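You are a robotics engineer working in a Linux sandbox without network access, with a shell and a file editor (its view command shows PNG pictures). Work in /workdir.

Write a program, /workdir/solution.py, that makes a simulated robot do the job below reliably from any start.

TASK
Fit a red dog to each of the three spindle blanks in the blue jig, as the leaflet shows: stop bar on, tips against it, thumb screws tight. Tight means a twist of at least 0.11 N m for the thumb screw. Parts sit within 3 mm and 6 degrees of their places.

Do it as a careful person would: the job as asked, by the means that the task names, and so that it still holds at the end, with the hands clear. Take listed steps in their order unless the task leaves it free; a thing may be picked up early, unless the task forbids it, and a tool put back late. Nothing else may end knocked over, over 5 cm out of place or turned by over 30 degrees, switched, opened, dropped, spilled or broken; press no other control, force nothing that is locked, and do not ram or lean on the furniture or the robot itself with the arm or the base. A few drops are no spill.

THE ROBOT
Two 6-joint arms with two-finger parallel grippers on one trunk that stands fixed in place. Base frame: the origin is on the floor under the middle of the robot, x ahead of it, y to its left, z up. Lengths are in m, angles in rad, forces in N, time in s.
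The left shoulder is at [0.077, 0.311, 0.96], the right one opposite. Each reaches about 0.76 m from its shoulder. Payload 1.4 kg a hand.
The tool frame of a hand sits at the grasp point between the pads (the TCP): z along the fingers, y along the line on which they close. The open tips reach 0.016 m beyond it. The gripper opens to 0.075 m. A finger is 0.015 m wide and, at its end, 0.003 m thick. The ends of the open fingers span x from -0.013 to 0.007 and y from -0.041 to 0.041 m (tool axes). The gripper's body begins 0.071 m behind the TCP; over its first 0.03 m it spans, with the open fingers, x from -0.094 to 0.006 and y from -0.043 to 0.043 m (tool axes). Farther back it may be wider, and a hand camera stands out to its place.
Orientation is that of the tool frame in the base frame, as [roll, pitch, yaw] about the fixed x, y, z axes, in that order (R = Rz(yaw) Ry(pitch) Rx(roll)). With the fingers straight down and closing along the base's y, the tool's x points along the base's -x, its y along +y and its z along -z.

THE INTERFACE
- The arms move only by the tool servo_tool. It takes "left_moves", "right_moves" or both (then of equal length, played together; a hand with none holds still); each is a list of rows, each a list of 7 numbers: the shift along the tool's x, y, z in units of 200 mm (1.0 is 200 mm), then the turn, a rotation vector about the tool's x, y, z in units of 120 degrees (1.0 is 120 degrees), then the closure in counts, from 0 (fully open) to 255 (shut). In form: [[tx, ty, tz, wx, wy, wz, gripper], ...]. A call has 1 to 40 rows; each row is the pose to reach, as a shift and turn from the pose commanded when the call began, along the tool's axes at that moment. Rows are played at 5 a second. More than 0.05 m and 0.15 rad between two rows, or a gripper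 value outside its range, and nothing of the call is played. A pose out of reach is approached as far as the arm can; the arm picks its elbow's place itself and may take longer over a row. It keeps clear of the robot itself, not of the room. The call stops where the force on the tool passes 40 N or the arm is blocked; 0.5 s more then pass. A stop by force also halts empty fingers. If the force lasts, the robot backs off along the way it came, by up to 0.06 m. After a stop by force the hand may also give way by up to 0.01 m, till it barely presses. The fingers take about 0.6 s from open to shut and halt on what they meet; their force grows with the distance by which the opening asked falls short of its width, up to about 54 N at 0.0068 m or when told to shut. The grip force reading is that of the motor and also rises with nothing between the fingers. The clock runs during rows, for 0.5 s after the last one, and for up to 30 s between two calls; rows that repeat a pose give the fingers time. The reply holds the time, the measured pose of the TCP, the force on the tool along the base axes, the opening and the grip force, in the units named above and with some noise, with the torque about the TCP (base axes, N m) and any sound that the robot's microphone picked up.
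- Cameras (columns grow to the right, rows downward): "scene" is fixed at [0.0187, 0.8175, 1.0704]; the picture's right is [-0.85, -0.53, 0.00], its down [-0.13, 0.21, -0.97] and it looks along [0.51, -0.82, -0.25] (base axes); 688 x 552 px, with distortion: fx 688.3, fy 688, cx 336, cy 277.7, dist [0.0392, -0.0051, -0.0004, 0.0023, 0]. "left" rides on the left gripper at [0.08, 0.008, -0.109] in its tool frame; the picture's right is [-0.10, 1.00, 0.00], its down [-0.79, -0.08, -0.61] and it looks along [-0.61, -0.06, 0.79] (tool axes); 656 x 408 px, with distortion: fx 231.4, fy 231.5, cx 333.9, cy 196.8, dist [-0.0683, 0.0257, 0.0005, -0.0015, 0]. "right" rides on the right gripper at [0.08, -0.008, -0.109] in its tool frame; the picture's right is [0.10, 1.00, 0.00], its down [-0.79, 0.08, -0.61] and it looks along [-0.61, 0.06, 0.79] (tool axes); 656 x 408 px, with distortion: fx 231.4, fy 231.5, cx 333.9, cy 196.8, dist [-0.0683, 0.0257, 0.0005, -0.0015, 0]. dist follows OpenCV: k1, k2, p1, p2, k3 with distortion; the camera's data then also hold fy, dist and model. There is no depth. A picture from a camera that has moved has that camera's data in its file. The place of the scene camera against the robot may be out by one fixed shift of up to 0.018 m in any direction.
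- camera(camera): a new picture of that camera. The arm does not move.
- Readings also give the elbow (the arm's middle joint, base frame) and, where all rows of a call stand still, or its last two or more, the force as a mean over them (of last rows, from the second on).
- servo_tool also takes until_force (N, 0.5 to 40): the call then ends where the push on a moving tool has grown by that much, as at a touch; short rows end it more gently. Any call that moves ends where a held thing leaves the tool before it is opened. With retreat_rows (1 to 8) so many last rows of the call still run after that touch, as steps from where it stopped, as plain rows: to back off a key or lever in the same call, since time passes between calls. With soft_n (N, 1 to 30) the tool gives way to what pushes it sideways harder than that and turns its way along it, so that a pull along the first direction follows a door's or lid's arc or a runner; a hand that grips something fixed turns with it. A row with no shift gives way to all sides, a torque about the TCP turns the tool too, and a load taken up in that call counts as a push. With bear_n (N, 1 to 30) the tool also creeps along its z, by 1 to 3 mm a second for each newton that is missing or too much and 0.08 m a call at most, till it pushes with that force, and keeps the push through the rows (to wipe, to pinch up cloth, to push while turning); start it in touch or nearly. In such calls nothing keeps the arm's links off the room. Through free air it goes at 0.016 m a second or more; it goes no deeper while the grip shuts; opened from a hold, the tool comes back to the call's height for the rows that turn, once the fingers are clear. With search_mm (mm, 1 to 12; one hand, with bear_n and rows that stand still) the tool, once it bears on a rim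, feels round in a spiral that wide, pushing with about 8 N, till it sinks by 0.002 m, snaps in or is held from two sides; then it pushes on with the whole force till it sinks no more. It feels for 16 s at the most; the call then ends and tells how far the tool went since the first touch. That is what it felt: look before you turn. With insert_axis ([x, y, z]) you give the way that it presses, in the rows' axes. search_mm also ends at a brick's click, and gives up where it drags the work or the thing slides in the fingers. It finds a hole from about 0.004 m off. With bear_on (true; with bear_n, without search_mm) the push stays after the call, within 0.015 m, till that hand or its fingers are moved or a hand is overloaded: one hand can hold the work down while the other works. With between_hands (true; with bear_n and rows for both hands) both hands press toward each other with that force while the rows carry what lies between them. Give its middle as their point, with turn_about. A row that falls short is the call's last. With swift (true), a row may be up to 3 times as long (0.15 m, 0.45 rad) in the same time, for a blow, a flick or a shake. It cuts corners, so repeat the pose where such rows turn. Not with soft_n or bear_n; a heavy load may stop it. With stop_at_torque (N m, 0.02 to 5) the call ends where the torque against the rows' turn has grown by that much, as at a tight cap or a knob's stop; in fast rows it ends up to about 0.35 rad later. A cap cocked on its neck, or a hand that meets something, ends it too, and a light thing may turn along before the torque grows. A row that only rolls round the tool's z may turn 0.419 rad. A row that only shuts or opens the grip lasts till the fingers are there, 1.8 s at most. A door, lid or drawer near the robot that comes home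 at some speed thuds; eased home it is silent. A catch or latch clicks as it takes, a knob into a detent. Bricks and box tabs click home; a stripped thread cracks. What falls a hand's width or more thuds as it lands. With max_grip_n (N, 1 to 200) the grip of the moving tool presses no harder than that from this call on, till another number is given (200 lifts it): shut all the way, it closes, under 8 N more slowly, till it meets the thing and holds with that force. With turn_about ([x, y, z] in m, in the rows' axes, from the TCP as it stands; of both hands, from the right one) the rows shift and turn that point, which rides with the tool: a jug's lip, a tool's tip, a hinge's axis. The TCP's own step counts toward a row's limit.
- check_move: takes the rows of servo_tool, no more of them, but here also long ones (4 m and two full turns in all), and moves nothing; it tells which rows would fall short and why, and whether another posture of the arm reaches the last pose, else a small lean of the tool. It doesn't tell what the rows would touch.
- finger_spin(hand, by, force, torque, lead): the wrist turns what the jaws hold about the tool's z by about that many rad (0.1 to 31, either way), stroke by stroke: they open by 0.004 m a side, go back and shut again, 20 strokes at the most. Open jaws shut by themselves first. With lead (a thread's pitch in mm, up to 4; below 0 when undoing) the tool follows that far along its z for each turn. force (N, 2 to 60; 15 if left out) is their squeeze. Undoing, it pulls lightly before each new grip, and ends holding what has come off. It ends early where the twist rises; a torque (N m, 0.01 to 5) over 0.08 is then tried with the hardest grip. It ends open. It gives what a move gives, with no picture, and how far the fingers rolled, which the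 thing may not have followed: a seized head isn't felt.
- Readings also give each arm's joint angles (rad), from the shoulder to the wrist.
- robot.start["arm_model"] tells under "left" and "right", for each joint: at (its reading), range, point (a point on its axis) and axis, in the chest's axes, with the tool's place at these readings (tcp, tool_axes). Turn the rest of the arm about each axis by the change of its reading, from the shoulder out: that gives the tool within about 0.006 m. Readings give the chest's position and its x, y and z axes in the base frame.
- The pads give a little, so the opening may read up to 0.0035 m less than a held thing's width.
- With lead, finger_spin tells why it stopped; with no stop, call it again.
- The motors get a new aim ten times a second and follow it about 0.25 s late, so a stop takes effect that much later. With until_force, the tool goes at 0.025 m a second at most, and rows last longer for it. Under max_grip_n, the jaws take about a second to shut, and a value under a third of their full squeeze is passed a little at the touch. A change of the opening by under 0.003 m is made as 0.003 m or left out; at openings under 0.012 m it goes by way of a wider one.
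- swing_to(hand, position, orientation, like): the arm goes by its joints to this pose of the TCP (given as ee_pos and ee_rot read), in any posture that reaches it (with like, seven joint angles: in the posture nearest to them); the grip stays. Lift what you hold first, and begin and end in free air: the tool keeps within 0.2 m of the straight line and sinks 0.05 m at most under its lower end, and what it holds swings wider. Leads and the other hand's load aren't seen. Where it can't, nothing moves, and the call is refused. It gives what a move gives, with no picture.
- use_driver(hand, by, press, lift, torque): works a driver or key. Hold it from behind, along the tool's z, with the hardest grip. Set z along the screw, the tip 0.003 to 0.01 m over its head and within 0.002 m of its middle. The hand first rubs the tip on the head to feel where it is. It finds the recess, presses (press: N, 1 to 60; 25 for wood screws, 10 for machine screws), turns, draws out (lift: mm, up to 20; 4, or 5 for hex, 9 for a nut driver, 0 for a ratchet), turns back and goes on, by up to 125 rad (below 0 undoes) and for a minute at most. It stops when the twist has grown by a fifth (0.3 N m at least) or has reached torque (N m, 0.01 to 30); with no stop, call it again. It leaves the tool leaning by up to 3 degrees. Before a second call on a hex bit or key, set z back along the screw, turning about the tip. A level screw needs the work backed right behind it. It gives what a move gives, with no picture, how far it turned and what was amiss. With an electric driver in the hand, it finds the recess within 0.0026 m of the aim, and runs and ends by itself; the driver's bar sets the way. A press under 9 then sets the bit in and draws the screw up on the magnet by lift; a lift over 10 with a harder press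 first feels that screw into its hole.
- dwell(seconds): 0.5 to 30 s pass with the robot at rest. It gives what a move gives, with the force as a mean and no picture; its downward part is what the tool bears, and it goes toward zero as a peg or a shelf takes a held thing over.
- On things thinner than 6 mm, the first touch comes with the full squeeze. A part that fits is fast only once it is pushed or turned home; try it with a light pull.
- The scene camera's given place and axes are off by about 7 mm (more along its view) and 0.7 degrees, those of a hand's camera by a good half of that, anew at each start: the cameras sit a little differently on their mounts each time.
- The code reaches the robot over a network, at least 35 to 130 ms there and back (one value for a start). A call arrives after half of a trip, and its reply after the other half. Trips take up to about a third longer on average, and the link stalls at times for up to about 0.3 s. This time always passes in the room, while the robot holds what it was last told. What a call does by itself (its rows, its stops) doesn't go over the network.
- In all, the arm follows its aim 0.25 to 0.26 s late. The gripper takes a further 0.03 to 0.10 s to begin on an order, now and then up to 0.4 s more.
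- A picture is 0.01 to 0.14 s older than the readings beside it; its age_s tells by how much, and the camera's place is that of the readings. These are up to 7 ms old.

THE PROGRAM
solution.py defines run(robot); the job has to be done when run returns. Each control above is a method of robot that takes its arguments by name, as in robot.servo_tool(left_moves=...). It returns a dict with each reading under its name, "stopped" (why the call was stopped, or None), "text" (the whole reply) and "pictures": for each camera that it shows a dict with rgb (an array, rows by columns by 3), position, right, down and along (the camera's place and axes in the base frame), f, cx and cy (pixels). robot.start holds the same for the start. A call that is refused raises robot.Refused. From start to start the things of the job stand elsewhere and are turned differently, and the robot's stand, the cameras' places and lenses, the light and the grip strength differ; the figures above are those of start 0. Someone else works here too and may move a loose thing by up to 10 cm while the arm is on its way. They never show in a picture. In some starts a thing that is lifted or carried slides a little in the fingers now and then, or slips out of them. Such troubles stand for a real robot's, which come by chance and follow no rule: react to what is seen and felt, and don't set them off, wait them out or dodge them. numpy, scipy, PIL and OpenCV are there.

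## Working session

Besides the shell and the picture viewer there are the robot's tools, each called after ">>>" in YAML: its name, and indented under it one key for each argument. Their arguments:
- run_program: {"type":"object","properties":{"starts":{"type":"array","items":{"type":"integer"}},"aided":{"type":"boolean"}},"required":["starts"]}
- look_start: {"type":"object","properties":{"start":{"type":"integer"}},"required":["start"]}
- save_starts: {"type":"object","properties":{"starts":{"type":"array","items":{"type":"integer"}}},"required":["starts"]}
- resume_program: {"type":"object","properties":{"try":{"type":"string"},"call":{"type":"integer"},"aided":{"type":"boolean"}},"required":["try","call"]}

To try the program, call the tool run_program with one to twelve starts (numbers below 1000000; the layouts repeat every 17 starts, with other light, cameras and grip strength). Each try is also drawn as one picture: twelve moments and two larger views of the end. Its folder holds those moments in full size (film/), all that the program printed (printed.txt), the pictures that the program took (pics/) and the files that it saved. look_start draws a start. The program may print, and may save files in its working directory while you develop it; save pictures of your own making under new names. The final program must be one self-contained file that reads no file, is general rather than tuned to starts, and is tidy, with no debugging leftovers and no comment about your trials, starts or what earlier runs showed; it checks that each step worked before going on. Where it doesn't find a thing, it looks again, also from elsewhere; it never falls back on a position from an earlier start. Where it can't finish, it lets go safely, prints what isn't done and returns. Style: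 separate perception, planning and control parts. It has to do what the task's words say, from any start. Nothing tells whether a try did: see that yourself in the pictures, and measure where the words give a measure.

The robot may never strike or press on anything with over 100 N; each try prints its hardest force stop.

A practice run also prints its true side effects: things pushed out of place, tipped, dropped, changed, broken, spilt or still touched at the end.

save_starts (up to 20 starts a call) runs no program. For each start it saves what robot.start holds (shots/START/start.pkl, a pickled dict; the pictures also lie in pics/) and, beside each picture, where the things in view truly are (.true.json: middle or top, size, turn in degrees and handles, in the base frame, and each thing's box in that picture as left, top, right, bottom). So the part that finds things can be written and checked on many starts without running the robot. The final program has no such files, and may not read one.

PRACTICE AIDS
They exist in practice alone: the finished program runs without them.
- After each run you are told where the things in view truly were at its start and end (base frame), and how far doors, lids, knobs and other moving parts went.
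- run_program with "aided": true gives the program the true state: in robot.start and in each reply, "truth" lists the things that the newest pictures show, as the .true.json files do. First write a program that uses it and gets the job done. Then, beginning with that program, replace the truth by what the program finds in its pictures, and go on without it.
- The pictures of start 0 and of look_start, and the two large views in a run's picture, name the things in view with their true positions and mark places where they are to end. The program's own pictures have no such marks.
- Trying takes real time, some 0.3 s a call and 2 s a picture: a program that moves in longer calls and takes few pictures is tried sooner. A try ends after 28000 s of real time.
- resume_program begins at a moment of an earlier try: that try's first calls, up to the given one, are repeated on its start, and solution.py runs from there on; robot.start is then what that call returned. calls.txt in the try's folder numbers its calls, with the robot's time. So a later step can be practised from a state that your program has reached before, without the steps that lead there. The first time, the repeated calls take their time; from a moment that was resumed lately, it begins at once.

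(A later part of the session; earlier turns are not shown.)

```bash
cd /workdir; cat src/00_head.py src/10_geometry.py src/20_models.py
```

```text
"""Fits three carrier dogs to three spindle blanks in the setting jig.

Order of work: stop bar, dogs, blanks, thumb screws. The hand cameras locate every
thing by fitting its outline, and the jig serves as the target that calibrates them.
Lengths are in metres and angles in radians, except in the drawings of the things (mm).
A pose is a 4 x 4 matrix in the base frame; a twist is a rotation vector and a shift.
"""
import contextlib
import copy
import functools
import itertools
from dataclasses import dataclass

import cv2
import numpy as np
from scipy.spatial import ConvexHull, cKDTree
from scipy.spatial.transform import Rotation

MM = 0.001
DEG = np.pi / 180
X, Y, Z = np.eye(3)
SIDES = ('left', 'right')
TABLE_TOP = 0.74
inv = np.linalg.inv
norm = np.linalg.norm


class Setback(Exception):
    """A step did not work out."""
# ======================================================================================
# Geometry and kinematics
# ======================================================================================

def unit(v):
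    v = np.asarray(v, float)
    return v / (norm(v, axis=-1, keepdims=True) + 1e-12)


def across(axis):
    """Two unit vectors square to an axis and to each other."""
    first = unit(np.cross(axis, np.eye(3)[np.argmin(np.abs(axis))]))
    return first, np.cross(unit(axis), first)


def shift(vector):
    """The pose of a shift, or the poses of many."""
    vector = np.asarray(vector, float)
    pose = np.tile(np.eye(4), vector.shape[:-1] + (1, 1))
    pose[..., :3, 3] = vector
    return pose


def turn(axis, angle=1.0):
    """The pose of a turn about an axis through the origin, or the poses of many."""
    vector = np.asarray(angle, float)[..., None] * np.asarray(axis, float)
    pose = np.tile(np.eye(4), vector.shape[:-1] + (1, 1))
    matrices = Rotation.from_rotvec(vector.reshape(-1, 3)).as_matrix()
    pose[..., :3, :3] = matrices.reshape(vector.shape[:-1] + (3, 3))
    return pose


def carry(pose, points):
    return np.asarray(points, float) @ pose[:3, :3].T + pose[:3, 3]


def nudge(pose, twist):
    """Turns a pose about its own origin and shifts it, both along the base axes."""
    moved = turn(twist[:3]) @ pose
    moved[:3, 3] = pose[:3, 3] + twist[3:]
    return moved


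def swivel(pose, point, spin):
    """Turns a pose about a point of the base frame."""
    return shift(point) @ turn(spin) @ shift(-point) @ pose


def twist_between(start, end):
    """The twist that nudges one pose, or many, to others."""
    change = end[..., :3, :3] @ np.swapaxes(start[..., :3, :3], -1, -2)
    spin = Rotation.from_matrix(change.reshape(-1, 3, 3)).as_rotvec().reshape(change.shape[:-1])
    return np.concatenate([spin, end[..., :3, 3] - start[..., :3, 3]], -1)


def angle_between(a, b):
    return np.arccos(np.clip(np.sum(unit(a) * unit(b), axis=-1), -1, 1))


def heading(vector):
    return np.arctan2(vector[..., 1], vector[..., 0])


def grid(*axes):
    return np.stack(np.meshgrid(*axes, indexing='ij'), -1).reshape(-1, len(axes))


FINGERS_DOWN = turn(Y, np.pi)
UPPER_ARM, FOREARM = 0.264, np.hypot(0.245, 0.06)
ELBOW_STRAIGHT = np.pi / 2 - np.arctan2(0.245, 0.06)
WRIST_DROP = 0.074
WRIST_TO_TCP = np.array([-0.044, 0, -0.1663])
JOINT_LOW = np.array([-2.583, -1.535, ELBOW_STRAIGHT, -1.535, 0.035, -2.059])
JOINT_HIGH = np.array([3.019, 2.059, 3.054, 1.535, 3.106, 2.059])
LINK_MASSES = ((1.2, (0, 0, 0.13)), (0.9, (0.12, 0, 0.05)), (0.45, (0, 0, -0.05)),
               (0.4, (0, 0, -0.02)), (0.75, (-0.035, 0, -0.1)))


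def mirror(side):
    return 1 if side == 'left' else -1


class Chain:
    """The kinematics of one arm on a trunk that may stand a little askew."""

    def __init__(self, side, trunk=np.eye(4)):
        self.sign = mirror(side)
        self.base = shift(0.96 * Z) @ trunk @ shift([0.06, 0.3 * self.sign, 0])

    def moved(self, pose):
        chain = copy.copy(self)
        chain.base = pose @ self.base
        return chain

    def links(self, joints):
        """Poses of shoulder, elbow, forearm end, wrist and tool."""
        q = np.moveaxis(np.asarray(joints, float), -1, 0)
        shoulder = self.base @ turn(Z, -self.sign * q[0]) @ shift(0.02 * X) @ turn(Y, q[1])
        elbow = shoulder @ shift(UPPER_ARM * Z) @ turn(Y, q[2] - np.pi / 2)
        forearm = elbow @ shift([0.245, 0, 0.06]) @ turn(Y, q[3] - np.pi / 2)
        wrist = forearm @ shift(-WRIST_DROP * Z) @ turn(X, self.sign * (q[4] - np.pi / 2))
        tool = wrist @ turn(Z, self.sign * q[5]) @ shift(WRIST_TO_TCP) @ FINGERS_DOWN
        return shoulder, elbow, forearm, wrist, tool

    def tool(self, joints):
        return self.links(joints)[-1]

    def joints(self, pose):
        """Joint angles that give a tool pose (or many); not a number where it is out of reach."""
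        hand = inv(self.base) @ pose @ FINGERS_DOWN
        wrist = hand[..., :3, 3] - hand[..., :3, :3] @ WRIST_TO_TCP
        bearing = heading(wrist)
        local = turn(Z, -bearing) @ hand
        swing = np.arcsin(np.clip(-local[..., 1, 2], -1, 1))
        pitch = np.arctan2(local[..., 0, 2], local[..., 2, 2])
        roll = np.arctan2(local[..., 1, 0], local[..., 1, 1])
        out = np.hypot(wrist[..., 0], wrist[..., 1]) - 0.02 + WRIST_DROP * np.sin(pitch)
        up = wrist[..., 2] + WRIST_DROP * np.cos(pitch)
        cosine = (out ** 2 + up ** 2 - UPPER_ARM ** 2 - FOREARM ** 2) / (2 * UPPER_ARM * FOREARM)
        bend = np.arccos(np.where(np.abs(cosine) <= 1, cosine, np.nan))
        lean = np.arctan2(out, up) - np.arctan2(FOREARM * np.sin(bend),
                                                UPPER_ARM + FOREARM * np.cos(bend))
        elbow = bend + ELBOW_STRAIGHT
        return np.stack([-self.sign * bearing, lean, elbow, pitch - lean - elbow + np.pi,
                         self.sign * swing + np.pi / 2, self.sign * roll], -1)

    def jacobian(self, joints):
        """The tool's twist per radian of each joint, a row to a joint."""
        tools = self.tool(np.asarray(joints)[..., None, :] + 1e-5 * np.eye(7, 6))
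        return twist_between(tools[..., 6:, :, :], tools[..., :6, :, :]) / 1e-5

    def weight_torques(self, joints):
        """Roughly the torques that the arm's own weight puts on its joints."""
        links = self.links(np.asarray(joints)[..., None, :] + 1e-4 * np.eye(7, 6))
        energy = sum(9.8 * mass * (link @ (*middle, 1))[..., 2]
                     for link, (mass, middle) in zip(links, LINK_MASSES))
        return (energy[..., 6:] - energy[..., :6]) / 1e-4


def joint_room(joints):
    """How far the joints are from their limits and the elbow is from straight."""
    room = np.minimum(joints - JOINT_LOW, JOINT_HIGH - joints)
    room[..., 2] -= 0.4
    return np.nan_to_num(room.min(-1), nan=-1.0)
# ======================================================================================
# Models of the things
# ======================================================================================

class Shape:
    """A drawing made in mm and kept in m: edges for the cameras, convex solids for clearance.

    An edge point with a radius stands for the flank of a cylinder around that point.
    """

    def __init__(self, step):
        self.step = step
        self.strokes, self.solids, self.corners, self.colours = [], [], [], []

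    def stroke(self, points, directions, radius=0.0):
        number = np.full(len(points), len(self.strokes))
        self.strokes.append((points * MM, np.broadcast_to(directions, points.shape),
                             np.full(len(points), radius * MM), number))

    def line(self, start, end, radius=0.0):
        start, end = np.array(start, float), np.array(end, float)
        count = max(1, round(norm(end - start) / self.step))
        share = (np.arange(count)[:, None] + 0.5) / count
        self.stroke(start + share * (end - start), unit(end - start), radius)

    def chain(self, points, closed=True):
        for k in range(len(points) - (not closed)):
            self.line(points[k], points[(k + 1) % len(points)])

    def arc(self, centre, plane, radius, first=0.0, last=2 * np.pi):
        count = max(8, round((last - first) * radius / self.step))
        angle = first + (np.arange(count)[:, None] + 0.5) * (last - first) / count
        u, v = plane
        self.stroke(centre + radius * (np.cos(angle) * u + np.sin(angle) * v),
                    np.cos(angle) * v - np.sin(angle) * u)

    def solid(self, points, colour=None):
        hull = ConvexHull(np.array(points, float))
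        self.solids.append(np.unique(hull.equations.round(5), axis=0) * [1, 1, 1, MM])
        self.corners.append(hull.points[hull.vertices] * MM)
        self.colours.append(colour)

    def prism(self, outline, offset, foot=True):
        near = np.array(outline, float)
        if foot:
            self.chain(near)
        self.chain(near + offset)
        for corner in near:
            self.line(corner, corner + offset)

    def box(self, x, y, z, foot=False, colour=None):
        outline = [(x[i], y[j], z[0]) for i, j in ((0, 0), (1, 0), (1, 1), (0, 1))]
        self.prism(outline, (z[1] - z[0]) * Z, foot)
        self.solid(grid(x, y, z), colour)

    def cylinder(self, start, end, radius, colour=None):
        u, v = across(np.subtract(end, start))
        angle = np.arange(16)[:, None] * np.pi / 8
        rim = radius * (np.cos(angle) * u + np.sin(angle) * v)
        self.solid(np.r_[start + rim, end + rim], colour)

    def rod(self, start, end, radius, rims=(True, True), colour=None):
        for flank in (radius, -radius):
            self.line(start, end, flank)
        for drawn, centre in zip(rims, (start, end)):
            if drawn:
                self.arc(centre, across(np.subtract(end, start)), radius)
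        self.cylinder(start, end, radius, colour)

    def notched_plate(self, place, thickness, half_length, foot, top, pitch, half_width, depth):
        """An upright plate with three V notches; place maps (along, through, up) to a point."""
        crest = [(-half_length, top)]
        for middle in (-pitch, 0, pitch):
            crest += [(middle - half_width, top), (middle, top - depth), (middle + half_width, top)]
        crest += [(half_length, top)]
        outline = [(-half_length, foot)] + crest + [(half_length, foot)]
        self.prism([place(a, 0, up) for a, up in outline],
                   np.subtract(place(0, thickness, 0), place(0, 0, 0)))
        for k in range(0, 12, 3):
            tooth = crest[max(k - 1, 0):k + 3]
            tooth += [(tooth[0][0], 0), (tooth[-1][0], 0)]
            self.solid([place(a, t, up) for a, up in tooth for t in (0, thickness)])

    def finish(self):
        if self.strokes:
            self.points, self.directions, self.radii, self.numbers = (
                np.concatenate(column) for column in zip(*self.strokes))
        self.spheres = [(c.mean(0), norm(c - c.mean(0), axis=1).max()) for c in self.corners]
        every = np.concatenate(self.corners)
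        self.low, self.high = every.min(0), every.max(0)
        self.middle, self.size = (self.low + self.high) / 2, norm(self.high - self.low) / 2
        return self

    def skin(self, spacing):
        """Points spread over the faces of the solids, and the solid that each lies on."""
        points, owners = [], []
        for number, corners in enumerate(self.corners):
            spread = []
            for a, b, c in corners[ConvexHull(corners).simplices]:
                count = int(max(norm(b - a), norm(c - a), norm(c - b)) / spacing * 2) + 1
                shares = grid(*[np.linspace(0, 1, count + 1)] * 2)
                spread.append(a + shares[shares.sum(1) < 1.001] @ [b - a, c - a])
            spread = np.concatenate(spread)
            kept = np.unique((spread / spacing).round(), axis=0, return_index=True)[1]
            points.append(np.r_[corners, spread[kept]])
            owners.append(np.full(len(points[-1]), number))
        return np.concatenate(points), np.concatenate(owners)

    def edge_points(self, eye, chosen=slice(None)):
        """Where the edges lie for an eye at a point of the shape's frame."""
        points, directions = self.points[chosen], self.directions[chosen]
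        radii = self.radii[chosen, None]
        sight = eye - points
        sight -= directions * np.sum(sight * directions, axis=1, keepdims=True)
        sine = np.clip(np.abs(radii) / (norm(sight, axis=1, keepdims=True) + 1e-9), 0, 1)
        sight = unit(sight)
        return (points + radii * np.sqrt(1 - sine ** 2) * np.cross(directions, sight)
                + np.abs(radii) * sine * sight)

    def hides(self, eye, points, swell):
        """Which points the solids hide from an eye, all in the shape's frame."""
        hidden = np.zeros(len(points), bool)
        rays = points - eye
        lengths = norm(rays, axis=1) + 1e-9
        for planes, (centre, radius) in zip(self.solids, self.spheres):
            along = np.clip(rays @ (centre - eye) / lengths ** 2, 0, 1)
            near = np.nonzero(norm(eye + along[:, None] * rays - centre, axis=1)
                              < radius + abs(swell))[0]
            if len(near):
                slope = rays[near] @ planes[:, :3].T
                slope[slope == 0] = 1e-12
                crossing = (swell - planes[:, :3] @ eye - planes[:, 3]) / slope
                enters = np.where(slope < 0, crossing, 0).max(1)
                leaves = np.where(slope > 0, crossing, 1).min(1)
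                hidden[near] |= np.maximum(enters, 0) < np.minimum(leaves, 1)
        return hidden

    def distances(self, points, limit):
        """Distance of each point from the solids, up to a limit; below zero inside."""
        result = np.full(len(points), limit)
        near = np.nonzero(((points > self.low - limit) & (points < self.high + limit)).all(1))[0]
        if len(near):
            for planes in self.solids:
                outside = (points[near] @ planes[:, :3].T + planes[:, 3]).max(1)
                result[near] = np.minimum(result[near], outside)
        return result


SLOT_X = (55.0, 0.0, -55.0)
SLOT_TOP, PIN_BLOCK_TOP, PIN_TOP, BORE_HEIGHT, BLANK_HEIGHT = 47.0, 44.0, 72.5, 59.1, 58.2
PIN_X, PIN_Y = 27.5, 26.0
BOARD_TOP, DOG_RAIL_TOP, SCREW_RAIL_TOP = 10.0, 46.0, 32.0
RAIL_X = (60.0, 0.0, -60.0)
RACK_Y, RACK_HEIGHT = (-50.0, 0.0, 50.0), 30.0
DOG_TOP, DOG_TAIL = 16.4, 45.0
HEAD_RADIUS, HEAD_HEIGHT, COLLAR_END, SCREW_LENGTH = 10.9, 11.0, 15.4, 34.6
BLANK_LENGTH, BLANK_COLLAR = 140.0, 115.0
LEVEL = (X, Y)


def draw_jig():
    """Origin on the table under the middle slot; x along the slots, y toward the pins."""
    shape = Shape(2.5)
    shape.box((-94.4, 94.4), (-127.5, 51.3), (0, 11.6), colour='blue')
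    shape.box((-74.9, 74.9), (-11.05, 11.05), (11.6, SLOT_TOP), colour='blue')
    shape.box((-74.9, 74.9), (18.1, 33.7), (11.6, PIN_BLOCK_TOP), colour='blue')
    for x in SLOT_X:
        shape.chain([(x + 3.33 * i, 6.28 * j, SLOT_TOP)
                     for i, j in ((-1, -1), (1, -1), (1, 1), (-1, 1))])
    for x in (-PIN_X, PIN_X):
        shape.rod((x, PIN_Y, PIN_BLOCK_TOP), (x, PIN_Y, PIN_TOP - 1.6), 4, (False, True))
        shape.arc((x, PIN_Y, PIN_TOP), LEVEL, 2.5)
    for face in (-30.1, -92.15):
        shape.notched_plate(lambda a, t, up: (a, face + t, up), 6.25, 71.1, 11.6, 59.7,
                            SLOT_X[0], 6.94, 7.1)
    for x, y in grid((-85.15, 85.15), (-118.25, 42.05)):
        shape.arc((x, y, 14), LEVEL, 4.36)
    return shape.finish()


def draw_dog_board(stocked):
    """Origin on the table under the middle dog; x along the rails."""
    shape = Shape(3)
    for x in RAIL_X if stocked else ():
        shape.rod((x - 5.9, 0, DOG_RAIL_TOP + 12), (x + 5.9, 0, DOG_RAIL_TOP + 12), 12.1, colour='red')
    shape.box((-100, 100), (-105, 105), (0, BOARD_TOP), colour='wood')
    shape.box((-85, 85), (-14, 14), (BOARD_TOP, DOG_RAIL_TOP), colour='wood')
    shape.box((-85, 85), (-84, -56), (BOARD_TOP, SCREW_RAIL_TOP), colour='wood')
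    for x in RAIL_X:
        shape.arc((x, -70, SCREW_RAIL_TOP), LEVEL, 3.4)
    return shape.finish()


def draw_blank_board(stocked):
    """Origin on the table under the middle blank; x along the blanks, toward their collars."""
    shape = Shape(3)
    for y in RACK_Y if stocked else ():
        tip = np.array([-BLANK_LENGTH / 2, y, RACK_HEIGHT])
        shape.rod(tip, tip + BLANK_COLLAR * X, 4, (True, False), 'steel')
        shape.rod(tip + BLANK_COLLAR * X, tip + BLANK_LENGTH * X, 5.8, colour='steel')
    shape.box((-100, 100), (-105, 105), (0, BOARD_TOP), colour='wood')
    for face in (-54, 30):
        shape.notched_plate(lambda a, t, up: (face + t, a, up), 8, 66, BOARD_TOP, 31.4,
                            RACK_Y[2], 6.9, 7.0)
    return shape.finish()


def draw_leaflet():
    """Origin on the table under the middle of the sheet's lower edge; x away from the reader."""
    shape = Shape(6)
    sheet = [(0, -210, 2), (0, 210, 2), (138, 210, 265), (138, -210, 265)]
    shape.chain(sheet)
    shape.solid(sheet + [(4, -210, 0), (4, 210, 0), (190, -210, 0), (190, 210, 0)], 'white')
    return shape.finish()


def draw_bar():
    """Origin in the middle; y along the bar, z along its holes."""
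    shape = Shape(2)
    shape.box((-8, 8), (-70, 70), (-11, 11), foot=True, colour='yellow')
    for y, z in grid((-PIN_X, PIN_X), (-11, 11)):
        shape.arc((0, y, z), LEVEL, 4.27)
    return shape.finish()


def draw_dog():
    """Origin in the bore; x along the bore, z toward the threaded hole."""
    shape = Shape(1)
    half, radius, boss, tail = 5.9, 12.1, 7.05, 3.0
    upper, lower = np.arccos(boss / radius), np.arccos(tail / radius)
    for x in (-half, half):
        shape.arc((x, 0, 0), (Y, Z), radius, -lower, upper)
        shape.arc((x, 0, 0), (Y, Z), radius, np.pi - upper, np.pi + lower)
        shape.arc((x, 0, 0), (Y, Z), 4.3)
        for sign in (-1, 1):
            shape.line((x, sign * boss, radius * np.sin(upper)), (x, sign * boss, DOG_TOP))
            shape.line((x, sign * tail, -radius * np.sin(lower)), (x, sign * tail, -DOG_TAIL))
    shape.rod((-half, 0, 0), (half, 0, 0), radius, (False, False), 'red')
    for width, z in ((boss, DOG_TOP), (tail, -DOG_TAIL)):
        shape.chain([(i * half, j * width, z) for i, j in ((-1, -1), (1, -1), (1, 1), (-1, 1))])
        shape.solid(grid((-half, half), (-width, width), (0, z)), 'red')
    shape.arc((0, 0, DOG_TOP), LEVEL, 2.8)
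    return shape.finish()


def draw_blank():
    """Origin in the middle; z from the tip toward the collar."""
    shape = Shape(1.5)
    half = BLANK_LENGTH / 2
    shape.rod(-half * Z, (BLANK_COLLAR - half) * Z, 4, (True, False), 'steel')
    shape.rod((BLANK_COLLAR - half) * Z, half * Z, 5.8, colour='steel')
    return shape.finish()


def draw_screw():
    """Origin in the middle of the head; z from the tip toward the head."""
    shape = Shape(1)
    top = HEAD_HEIGHT / 2
    shape.rod(top * Z, -top * Z, HEAD_RADIUS, colour='yellow')
    shape.rod(-top * Z, (top - COLLAR_END) * Z, 5.2, (False, True), 'yellow')
    shape.rod((top - COLLAR_END) * Z, (top - SCREW_LENGTH) * Z, 2.5, (False, True), 'steel')
    return shape.finish()


def draw_furniture():
    """The table, the robot's own stand and the cabinet to its right, in the base frame."""
    shape = Shape(10)
    shape.solid(grid((150, 1200), (-900, 900), (600, TABLE_TOP / MM)))
    shape.solid(grid((-200, 150), (-450, 450), (600, 930)))
    shape.solid(grid((430, 1200), (-1200, -560), (600, 1100)))
    return shape.finish()


def draw_unknown():
    """Where things may stand before the table has been surveyed, in the base frame."""
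    shape = Shape(10)
    shape.solid(grid((150, 1200), (-900, 900), (600, 785)))
    shape.solid([(x, y, z) for x, z in ((680, 740), (800, 1010), (1200, 740), (1200, 1010))
                 for y in (-900, 900)])
    return shape.finish()


# Rows of z, back edge x, inner face y and outer face y, measured from the pad.
FINGER_PROFILE = np.array([(16, -3, 0, 3.2), (4, -16.7, 0.4, 5.2), (-8, -26.9, 0.9, 6.9),
                           (-30, -45.4, 2, 15.4), (-48, -62, 2.8, 22.6), (-66, -94, 3.7, 25)])


def draw_finger(sign):
    """One finger in the tool frame, with the gripper shut."""
    shape = Shape(1.2)
    z, back, inner, outer = FINGER_PROFILE.T
    front = 6.8 + (16 - z) * 0.01
    shape.chain(np.c_[front, sign * outer, z][:5], closed=False)
    shape.chain(np.c_[back, sign * (inner - 0.2), z][:4], closed=False)
    shape.chain(np.c_[front, sign * (inner - 0.2), z][1:], closed=False)
    shape.line((front[0], sign * 0.7, z[0]), (front[0], sign * 2.7, z[0]))
    shape.line((front[0] - 1, 0, z[0]), (back[0], 0, z[0]))
    rings = [[(front[k], sign * inner[k], z[k]), (front[k], sign * outer[k], z[k]),
              (back[k], sign * inner[k], z[k]), (back[k], sign * max(3, 0.6 * outer[k]), z[k])]
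             for k in range(len(z))]
    for upper, lower in zip(rings, rings[1:]):
        shape.solid(upper + lower)
    return shape.finish()


def draw_hand():
    """The gripper's body and the wrist, in the tool frame."""
    shape = Shape(5)
    shape.solid(grid((-94, 7), (-50, 50), (-101, -64)))
    shape.cylinder((-44, 0, -101), (-44, 0, -200), 38)
    return shape.finish()


def draw_camera():
    """The hand camera and its stalk, in the tool frame."""
    shape = Shape(5)
    shape.solid(carry(turn(Y, -37.6 * DEG), grid((-15, 15), (-23, 23), (-28, 2))) + (80, 0, -109))
    shape.cylinder((85, 0, -118), (-10, 0, -125), 9)
    return shape.finish()


def draw_link(*points):
    shape = Shape(10)
    for start, end in zip(points, points[1:]):
        shape.cylinder(start, end, 42)
    return shape.finish()


SHAPES = {'jig': draw_jig(), 'dog board': draw_dog_board(False),
          'full dog board': draw_dog_board(True), 'blank board': draw_blank_board(False),
          'full blank board': draw_blank_board(True),
          'leaflet': draw_leaflet(), 'bar': draw_bar(), 'dog': draw_dog(), 'blank': draw_blank(),
          'screw': draw_screw(), 'furniture': draw_furniture(), 'hand': draw_hand(),
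          'camera': draw_camera(), 'finger+': draw_finger(1), 'finger-': draw_finger(-1),
          'unknown': draw_unknown(), 'upper arm': draw_link((0, 0, 0), (0, 0, 290)),
          'forearm': draw_link((-30, 0, 0), (50, 0, 60), (280, 0, 60)),
          'wrist': draw_link((0, 0, 20), (0, 0, -100))}
SKINS = {kind: SHAPES[kind].skin(spacing * MM) for kind, spacing in (
    ('bar', 4), ('dog', 3), ('blank', 3), ('screw', 2.5), ('finger+', 4), ('finger-', 4),
    ('hand', 12), ('camera', 8), ('jig', 12), ('dog board', 12), ('blank board', 12),
    ('full dog board', 12), ('full blank board', 12),
    ('leaflet', 30), ('upper arm', 40), ('forearm', 30), ('wrist', 20))}


@dataclass(eq=False)
class Thing:
    kind: str
    pose: np.ndarray
    seated: bool = False

    @property
    def shape(self):
        return SHAPES[self.kind]

    @property
    def middle(self):
        return carry(self.pose, self.shape.middle)

    def at(self, pose):
        return Thing(self.kind, pose)


def hand_things(pose, gap):
    """Fingers, body and camera of a hand at a tool pose."""
    return [Thing('finger+', pose @ shift(gap / 2 * Y)), Thing('finger-', pose @ shift(-gap / 2 * Y)),
            Thing('hand', pose), Thing('camera', pose)]


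def arm_things(chain, joints, gap):
    *links, _, tool = chain.links(joints)
    return hand_things(tool, gap) + [Thing(kind, pose) for kind, pose
                                     in zip(('upper arm', 'forearm', 'wrist'), links)]


FURNITURE = Thing('furniture', np.eye(4))


def skin_of(things):
    return np.concatenate([carry(thing.pose, SKINS[thing.kind][0]) for thing in things])


def distances(points, things, limit):
    """The distance of each point from the nearest of some things, up to a limit."""
    low, high = points.min(0) - limit, points.max(0) + limit
    least = np.full(len(points), limit)
    for thing in things:
        middle = thing.middle
        if norm(middle - np.clip(middle, low, high)) < thing.shape.size:
            least = np.minimum(least, thing.shape.distances(carry(inv(thing.pose), points), limit))
    return least
```

```bash
cd /workdir; cat src/30_vision.py src/35_calibration.py
```

```text
# ======================================================================================
# Perception: pictures and outlines
# ======================================================================================

def stiffness(turns, shifts):
    """The weight matrix of a belief in a pose, from its standard deviations."""
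    return np.diag(1 / np.r_[np.broadcast_to(turns, 3), np.broadcast_to(shifts, 3)] ** 2)


FREE = stiffness(20 * DEG, 15 * MM)
RESTING = stiffness(np.array([0.3, 0.3, 20]) * DEG, np.array([15, 15, 0.5]) * MM)
FIXED = stiffness(0.001 * DEG, 0.001 * MM)
EDGE_NOISE = 1.0
SECTORS = 8


def colour_masks(image):
    red, green, blue = np.moveaxis(cv2.GaussianBlur(image, (0, 0), 0.7) + 2, -1, 0)
    top = np.maximum(np.maximum(red, green), blue)
    low = np.minimum(np.minimum(red, green), blue)
    yellow = (np.minimum(red, green) - blue > 0.45 * top) & (red > 0.95 * green) & (top > 25)
    scarlet = (red > 1.75 * green) & (red > 1.75 * blue) & (top > 25)
    grey = top - low < 0.25 * top
    return {'yellow': yellow, 'red': scarlet,
            'blue': (blue > 1.45 * red) & (blue > 1.12 * green) & (top > 25),
            'wood': (red > 1.08 * green) & (red > 1.3 * blue) & (top > 25) & ~yellow & ~scarlet,
            'white': grey & (top > 70), 'steel': top - low < 0.35 * top}


class Shot:
    """One picture of a hand camera, with the belief in where that camera was."""

    def __init__(self, picture, side, readings, gap, bystanders):
        self.side, self.readings, self.gap, self.bystanders = side, readings, gap, bystanders
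        self.rgb = np.asarray(picture['rgb'], np.uint8)
        self.lens = np.array([[picture['f'], 0, picture['cx']],
                              [0, picture.get('fy', picture['f']), picture['cy']], [0, 0, 1.0]])
        self.distortion = np.array(picture.get('dist', np.zeros(5)), float)
        self.pose, self.weight = np.eye(4), FIXED
        self.covered = np.zeros(self.rgb.shape[:2], bool)
        self.cache = {}

    @property
    def eye(self):
        return self.pose[:3, 3]

    def cached(self, key, make):
        if key not in self.cache:
            self.cache[key] = make()
        return self.cache[key]

    @property
    def image(self):
        return self.cached('image', lambda: self.rgb.astype(np.float32))

    def colour(self, name):
        return self.cached('colours', lambda: colour_masks(self.image))[name]

    def pixels(self, points, pose=None):
        """Pixels of base frame points; far outside the picture for those behind the lens."""
        pose = self.pose if pose is None else pose
        local = (points - pose[:3, 3]) @ pose[:3, :3]
        depth = np.maximum(local[..., 2], 1e-3)
        x, y = np.clip(local[..., 0] / depth, -2.5, 2.5), np.clip(local[..., 1] / depth, -2.5, 2.5)
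        k1, k2, p1, p2, k3 = self.distortion
        r2 = x * x + y * y
        gain = 1 + r2 * (k1 + r2 * (k2 + r2 * k3))
        bent = np.stack([x * gain + 2 * p1 * x * y + p2 * (r2 + 2 * x * x),
                         y * gain + p1 * (r2 + 2 * y * y) + 2 * p2 * x * y], -1)
        return np.where(local[..., 2:] > 0.015, bent * np.diag(self.lens)[:2] + self.lens[:2, 2], -1e4)

    def ray(self, pixel):
        flat = cv2.undistortPoints(np.array([[pixel]], float), self.lens, self.distortion).ravel()
        return unit(self.pose[:3, :3] @ np.r_[flat, 1])

    def cells(self, pixels):
        """Row and column of each pixel, and whether it is in the open part of the picture."""
        height, width = self.covered.shape
        column = np.clip(np.rint(pixels[..., 0]), 0, width - 1).astype(int)
        row = np.clip(np.rint(pixels[..., 1]), 0, height - 1).astype(int)
        inside = (column > 2) & (column < width - 3) & (row > 2) & (row < height - 3)
        return row, column, inside & ~self.covered[row, column]

    def silhouette(self, things, swell):
        """The pixels that some things take up, widened by a number of pixels."""
        mask = np.zeros(self.covered.shape, np.uint8)
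        for thing in things:
            points, owners = SKINS[thing.kind]
            pixels = self.pixels(carry(thing.pose, points))
            for owner in range(owners.max() + 1):
                part = pixels[(owners == owner) & (np.abs(pixels).max(1) < 900)]
                if len(part) > 2:
                    cv2.fillConvexPoly(mask, cv2.convexHull(part.round().astype(np.int32)), 1)
        disc = cv2.getStructuringElement(cv2.MORPH_ELLIPSE, (2 * swell + 1,) * 2)
        return cv2.dilate(mask, disc) > 0

    def edge_maps(self, slack):
        """For each sector of directions: is there an edge that way within some pixels?"""
        def make():
            smooth = cv2.GaussianBlur(self.image, (0, 0), 0.8)
            du, dv = cv2.Sobel(smooth, -1, 1, 0) / 8, cv2.Sobel(smooth, -1, 0, 1) / 8
            angles = np.arange(SECTORS) * np.pi / SECTORS
            slopes = [norm(du * np.float32(np.cos(a)) + dv * np.float32(np.sin(a)), axis=2)
                      for a in angles]
            disc = cv2.getStructuringElement(cv2.MORPH_ELLIPSE, (2 * slack + 1,) * 2)
            maps = []
            for k, slope in enumerate(slopes):
                sharp = np.maximum(slope - slopes[k - SECTORS // 2] - 0.5, 0)
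                maps.append(cv2.GaussianBlur(cv2.dilate(sharp / (sharp + 4), disc), (0, 0),
                                             0.5 + slack / 2))
            return (255 * np.array(maps)).astype(np.uint8)
        return self.cached(slack, make)

    def find_edges(self, pixels, normals, reach):
        """The offset along each normal to the likeliest edge, and that edge's clarity."""
        steps = np.arange(-reach - 1.5, reach + 1.51, 0.5)
        tangents = normals @ [[0, -1], [1, 0]]
        profile = 0
        for aside in (-1, 0, 1):
            spots = (pixels + aside * tangents)[:, None] + steps[:, None] * normals[:, None]
            profile = profile + cv2.remap(self.image, spots.astype(np.float32), None,
                                          cv2.INTER_CUBIC, borderMode=cv2.BORDER_REPLICATE) / 3
        slope = norm(profile[:, 3:] - profile[:, :-3], axis=2) / 1.5
        middles = (steps[4:-1] + steps[1:-4]) / 2
        before, here, after = slope[:, :-2], slope[:, 1:-1], slope[:, 2:]
        offsets = middles + 0.25 * (before - after) / np.minimum(before - 2 * here + after, -1e-6)
        merit = ((here >= before) & (here > after) & (here > 2)) * here / (here + 12)
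        merit = merit * np.exp(-0.5 * (middles / (0.8 * reach)) ** 2)
        best = np.arange(len(pixels)), merit.argmax(1)
        found = merit[best] > 0
        return np.where(found, offsets[best], 0), found * here[best] ** 2 / (here[best] ** 2 + 64)


def unhidden(eye, points, things, owner=None):
    """Which points, of an owner or of none, can be seen from an eye past some things."""
    seen = np.ones(len(points), bool)
    for thing in ([owner] if owner else []) + things:
        rays = points[seen] - eye
        to_middle = thing.middle - eye
        along = np.clip(rays @ to_middle / (np.sum(rays ** 2, axis=1) + 1e-12), 0, 1)
        if (norm(along[:, None] * rays - to_middle, axis=1) < thing.shape.size).any():
            back = inv(thing.pose)
            swell = 0.7 * MM if 'finger' in thing.kind and thing is not owner else -0.15 * MM
            seen[seen] = ~thing.shape.hides(carry(back, eye), carry(back, points[seen]), swell)
    return seen


def outline(shot, view, thing, blockers, crop=True):
    """A thing's visible edge points from a camera pose, with their pixels, normals and strokes."""
    eye = view[:3, 3]
    points = carry(thing.pose, thing.shape.edge_points(carry(inv(thing.pose), eye)))
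    pixels = shot.pixels(points, view)
    chosen = np.nonzero(shot.cells(pixels)[2] if crop else pixels[:, 0] > -1e3)[0]
    chosen = chosen[unhidden(eye, points[chosen], blockers, thing)]
    ahead = points[chosen] + 1e-4 * thing.shape.directions[chosen] @ thing.pose[:3, :3].T
    normals = unit(shot.pixels(ahead, view) - pixels[chosen]) @ [[0, 1], [-1, 0]]
    return points[chosen], pixels[chosen], normals, thing.shape.numbers[chosen]


def uncrowded(pixels, normals, strokes):
    """Which edge points have no other edge running close beside them."""
    clear = np.ones(len(pixels), bool)
    if len(pixels):
        pairs = cKDTree(pixels).query_pairs(4.0, output_type='ndarray')
        a, b = np.r_[pairs, pairs[:, ::-1]].T
        step = pixels[b] - pixels[a]
        beside = np.abs(np.sum(step * normals[a], axis=1))
        parallel = np.abs(np.sum(normals[a] * normals[b], axis=1)) > 0.8
        clear[a[(strokes[a] != strokes[b]) & parallel & (beside > 0.3) & (beside < 2.2)
                & (np.sum(step ** 2, axis=1) - beside ** 2 < 4)]] = False
    return clear


@dataclass
class Fit:
    """Poses and weights of the shots and then the things, and how well each thing matched."""
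    poses: list
    weights: list
    match: np.ndarray
    support: np.ndarray


def align(shots, things, weights, scenery=(), reaches=(5, 3, 2, 2), shot_weights=None):
    """Moves the cameras and the things, against the weights of their present poses, until the
    things' outlines lie on the edges in the pictures. The scenery only blocks the view."""
    beliefs = [body.pose for body in list(shots) + list(things)]
    poses = list(beliefs)
    size = 6 * len(poses)
    prior = np.zeros((size, size))
    for k, weight in enumerate(list(shot_weights or [s.weight for s in shots]) + list(weights)):
        prior[6 * k:6 * k + 6, 6 * k:6 * k + 6] = weight
    for reach in reaches:
        placed = [thing.at(pose) for thing, pose in zip(things, poses[len(shots):])]
        blocks = []
        for (s, shot), (t, thing) in itertools.product(enumerate(shots), enumerate(placed)):
            blockers = placed[:t] + placed[t + 1:] + list(scenery) + shot.bystanders
            points, pixels, normals, strokes = outline(shot, poses[s], thing, blockers)
            if reach < 3:
                kept = uncrowded(pixels, normals, strokes)
                points, pixels, normals = points[kept], pixels[kept], normals[kept]
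            if len(points) < 3:
                continue
            slope = np.stack([np.sum((shot.pixels(points + 1e-5 * axis, poses[s]) - pixels)
                                     * normals, axis=1) / 1e-5 for axis in (X, Y, Z)], 1)
            effect = np.c_[-np.cross(points - poses[s][:3, 3], slope), -slope,
                           np.cross(points - thing.pose[:3, 3], slope), slope]
            first = 6 * (len(shots) + t)
            blocks.append((t, np.r_[6 * s:6 * s + 6, first:first + 6], effect,
                           *shot.find_edges(pixels, normals, reach)))
        pull = prior @ np.concatenate([twist_between(*pair) for pair in zip(poses, beliefs)])
        step = np.zeros(size)
        for width in reach / np.array([1, 2, 3, 4]):
            total, push = prior.copy(), pull.copy()
            for _, columns, effect, offsets, clarity in blocks:
                trust = clarity / (1 + ((offsets - effect @ step[columns]) / width) ** 2) ** 2
                weighted = effect.T * trust / EDGE_NOISE ** 2
                total[np.ix_(columns, columns)] += weighted @ effect
                push[columns] += weighted @ offsets
            step = np.linalg.solve(total, push)
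        poses = [nudge(pose, twist) for pose, twist in zip(poses, step.reshape(-1, 6))]
    hits, support = np.zeros(len(things)), np.zeros(len(things))
    for t, columns, effect, offsets, clarity in blocks:
        hits[t] += np.sum((np.abs(offsets - effect @ step[columns]) < 0.8) & (clarity > 0.1))
        support[t] += len(offsets)
    spread = inv(total)
    return Fit(poses, [inv(spread[k:k + 6, k:k + 6]) for k in range(0, size, 6)],
               hits / np.maximum(support, 1), support)


def painted_points(shot, thing, blockers):
    """Visible points of a thing's coloured faces, by colour."""
    points, owners = SKINS[thing.kind]
    points = carry(thing.pose, points)
    colours = np.array(thing.shape.colours)[owners]
    seen = unhidden(shot.eye, points, blockers, thing)
    return {name: points[seen & (colours == name)] for name in set(thing.shape.colours) - {None}}


def colour_match(shots, thing, scenery):
    """For each of a thing's colours, the share of its visible surface that has that colour."""
    counts = {}
    for shot in shots:
        for name, points in painted_points(shot, thing, scenery + shot.bystanders).items():
            row, column, inside = shot.cells(shot.pixels(points))
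            counts[name] = counts.get(name, 0) + np.array(
                [np.sum(shot.colour(name)[row, column] & inside), inside.sum()])
    return {name: (hits + 1) / (count + 3) for name, (hits, count) in counts.items()}


def rate_guesses(shots, thing, offsets, scenery, slack):
    """How well a thing matches the pictures when it is shifted by each of some offsets."""
    edge_sum, edge_count, colour_sum, colour_count = np.zeros((4, len(offsets)))
    for shot in shots:
        blockers = scenery + shot.bystanders
        points, _, normals, _ = outline(shot, shot.pose, thing, blockers, crop=False)
        thin = slice(None, None, len(points) // 150 + 1)
        sector = np.rint(heading(normals[thin]) / np.pi * SECTORS).astype(int) % SECTORS
        row, column, inside = shot.cells(shot.pixels(points[thin] + offsets[:, None]))
        edge_sum += np.sum(shot.edge_maps(slack)[sector, row, column] * inside, axis=1) / 255
        edge_count += inside.sum(1)
        for name, points in painted_points(shot, thing, blockers).items():
            thin = slice(None, None, len(points) // 80 + 1)
            row, column, inside = shot.cells(shot.pixels(points[thin] + offsets[:, None]))
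            colour_sum += np.sum(shot.colour(name)[row, column] & inside, axis=1)
            colour_count += inside.sum(1)
    return edge_sum / (edge_count + 15) + 0.6 * colour_sum / (colour_count + 8)
# ======================================================================================
# Perception: where the hands and their cameras truly are
# ======================================================================================

def picture_pose(picture):
    """The camera pose that the motors' readings give."""
    axes = np.array([picture['right'], picture['down'], picture['along']], float).T
    pose = shift(picture['position'])
    pose[:3, :3] = Rotation.from_matrix(axes).as_matrix()
    return pose


def read_pose(reply, side):
    pose = shift(reply[side + '_ee_pos'])
    pose[:3, :3] = Rotation.from_euler('xyz', reply[side + '_ee_rot']).as_matrix()
    return pose


ROUGH_CAMERA = stiffness(3 * DEG, 12 * MM)
CAMERA_SCATTER = stiffness(0.3 * DEG, 1.2 * MM)
USUAL_TORQUES = np.array([0, 9, 5, 0, 0, 0])
USUAL_SAG = np.array([0, 1, 0.3, 7, 7, 1]) / 1000
SAG_SPREAD = np.array([0.1, 1, 2, 6, 10, 10]) / 1000
TRUNK_SPREAD = np.array([0.5 * DEG, 0.8 * DEG, 3 * MM])


class Calibration:
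    """How one arm's true joints differ from its readings, and the true seat of its camera."""

    def __init__(self, side, given_mount):
        self.side, self.given_mount = side, given_mount
        self.ideal = self.chain = Chain(side)
        self.mount = self.finger_mount = given_mount
        self.mount_weight = stiffness(0.5 * DEG, 6 * MM)
        self.offsets, self.sag = np.zeros(6), USUAL_SAG
        self.sightings = []

    def errors(self, joints):
        """What has to be added to the readings in a posture, or in many."""
        return self.offsets + self.sag * (self.ideal.weight_torques(joints) - USUAL_TORQUES)

    def place(self, shot):
        """Sets a shot's camera pose by the arm's readings, and marks what the hand covers."""
        tool = self.chain.tool(shot.readings + self.errors(shot.readings))
        shot.pose = tool @ self.mount
        shot.weight = CAMERA_SCATTER if len(self.sightings) > 2 else ROUGH_CAMERA
        shot.covered = shot.silhouette(
            hand_things(shot.pose @ inv(self.finger_mount), shot.gap)[:3], 2)

    def fit_mount(self, shots):
        """Finds the camera's seat from the edges of the fingers; tells how well they matched."""
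        best = None
        for offset in grid((-5, 0, 5), (-5, 0, 5), (-8, 0, 8)) * MM:
            mount, weight, match = self.given_mount @ shift(offset), self.mount_weight, 0
            for shot in shots:
                shot.pose, shot.covered = mount, np.zeros_like(shot.covered)
                fingers = hand_things(np.eye(4), shot.gap)[:2]
                fit = align([shot], fingers, [FIXED] * 2, shot_weights=[weight])
                mount, weight, match = fit.poses[0], fit.weights[0], match + fit.match.mean()
            if best is None or match > best[0]:
                best = match, mount, weight
        match, self.finger_mount, self.mount_weight = best
        self.mount = self.finger_mount
        return match / len(shots)


@dataclass
class Sighting:
    """A thing that lies on the table as a camera saw it, and the weight of that view."""
    readings: np.ndarray
    mark: Thing
    seen: np.ndarray
    weight: np.ndarray


def root(*weights):
    """What scales a twist to standard deviations, under several independent errors."""
    return np.linalg.cholesky(inv(sum(inv(weight) for weight in weights))).T


def calibrate(calibrations):
    """Fits trunk, sag, joint offsets, camera seats and the sighted things to all sightings."""
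    marks = list({id(s.mark): s.mark for c in calibrations for s in c.sightings}.values())
    starts = [mark.pose for mark in marks]
    roots = [np.array([root(s.weight, CAMERA_SCATTER) for s in c.sightings]) for c in calibrations]
    seats = [inv(root(c.mount_weight, stiffness(0.1 * DEG, 0.3 * MM))) for c in calibrations]

    def adopt(values):
        trunk, sag, arms, places = np.split(values, [3, 9, 33])
        roll, pitch, rise = trunk * TRUNK_SPREAD
        for c, own, seat in zip(calibrations, arms.reshape(2, 12), seats):
            c.chain = Chain(c.side, shift(rise * Z) @ turn([roll, pitch, 0]))
            c.sag, c.offsets = USUAL_SAG + sag * SAG_SPREAD, own[:6] * 2.5 * DEG
            c.mount = nudge(c.finger_mount, seat @ own[6:])
        for mark, start, (yaw, x, y) in zip(marks, starts, 0.1 * places.reshape(-1, 3)):
            mark.pose = nudge(start, np.r_[0, 0, yaw, x, y, 0])

    def residuals(values):
        adopt(values)
        rows = [values]
        for c, own_roots in zip(calibrations, roots):
            if c.sightings:
                readings = np.array([s.readings for s in c.sightings])
                views = c.chain.tool(readings + c.errors(readings)) @ c.mount
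                seen = np.array([s.mark.pose @ inv(s.seen) for s in c.sightings])
                rows.append((own_roots @ twist_between(seen, views)[..., None]).ravel())
        return np.concatenate(rows)

    values = np.zeros(33 + 3 * len(marks))
    for k in range(10):
        misfit = residuals(values)
        if k % 4 == 0:
            slopes = np.array([residuals(values + 1e-4 * e) - misfit for e in np.eye(len(values))]) / 1e-4
        trust = 1 / np.hypot(1, misfit / 2 * (k > 1))
        values = values - np.linalg.solve(slopes * trust @ slopes.T, slopes * trust @ misfit)
    adopt(values)
```

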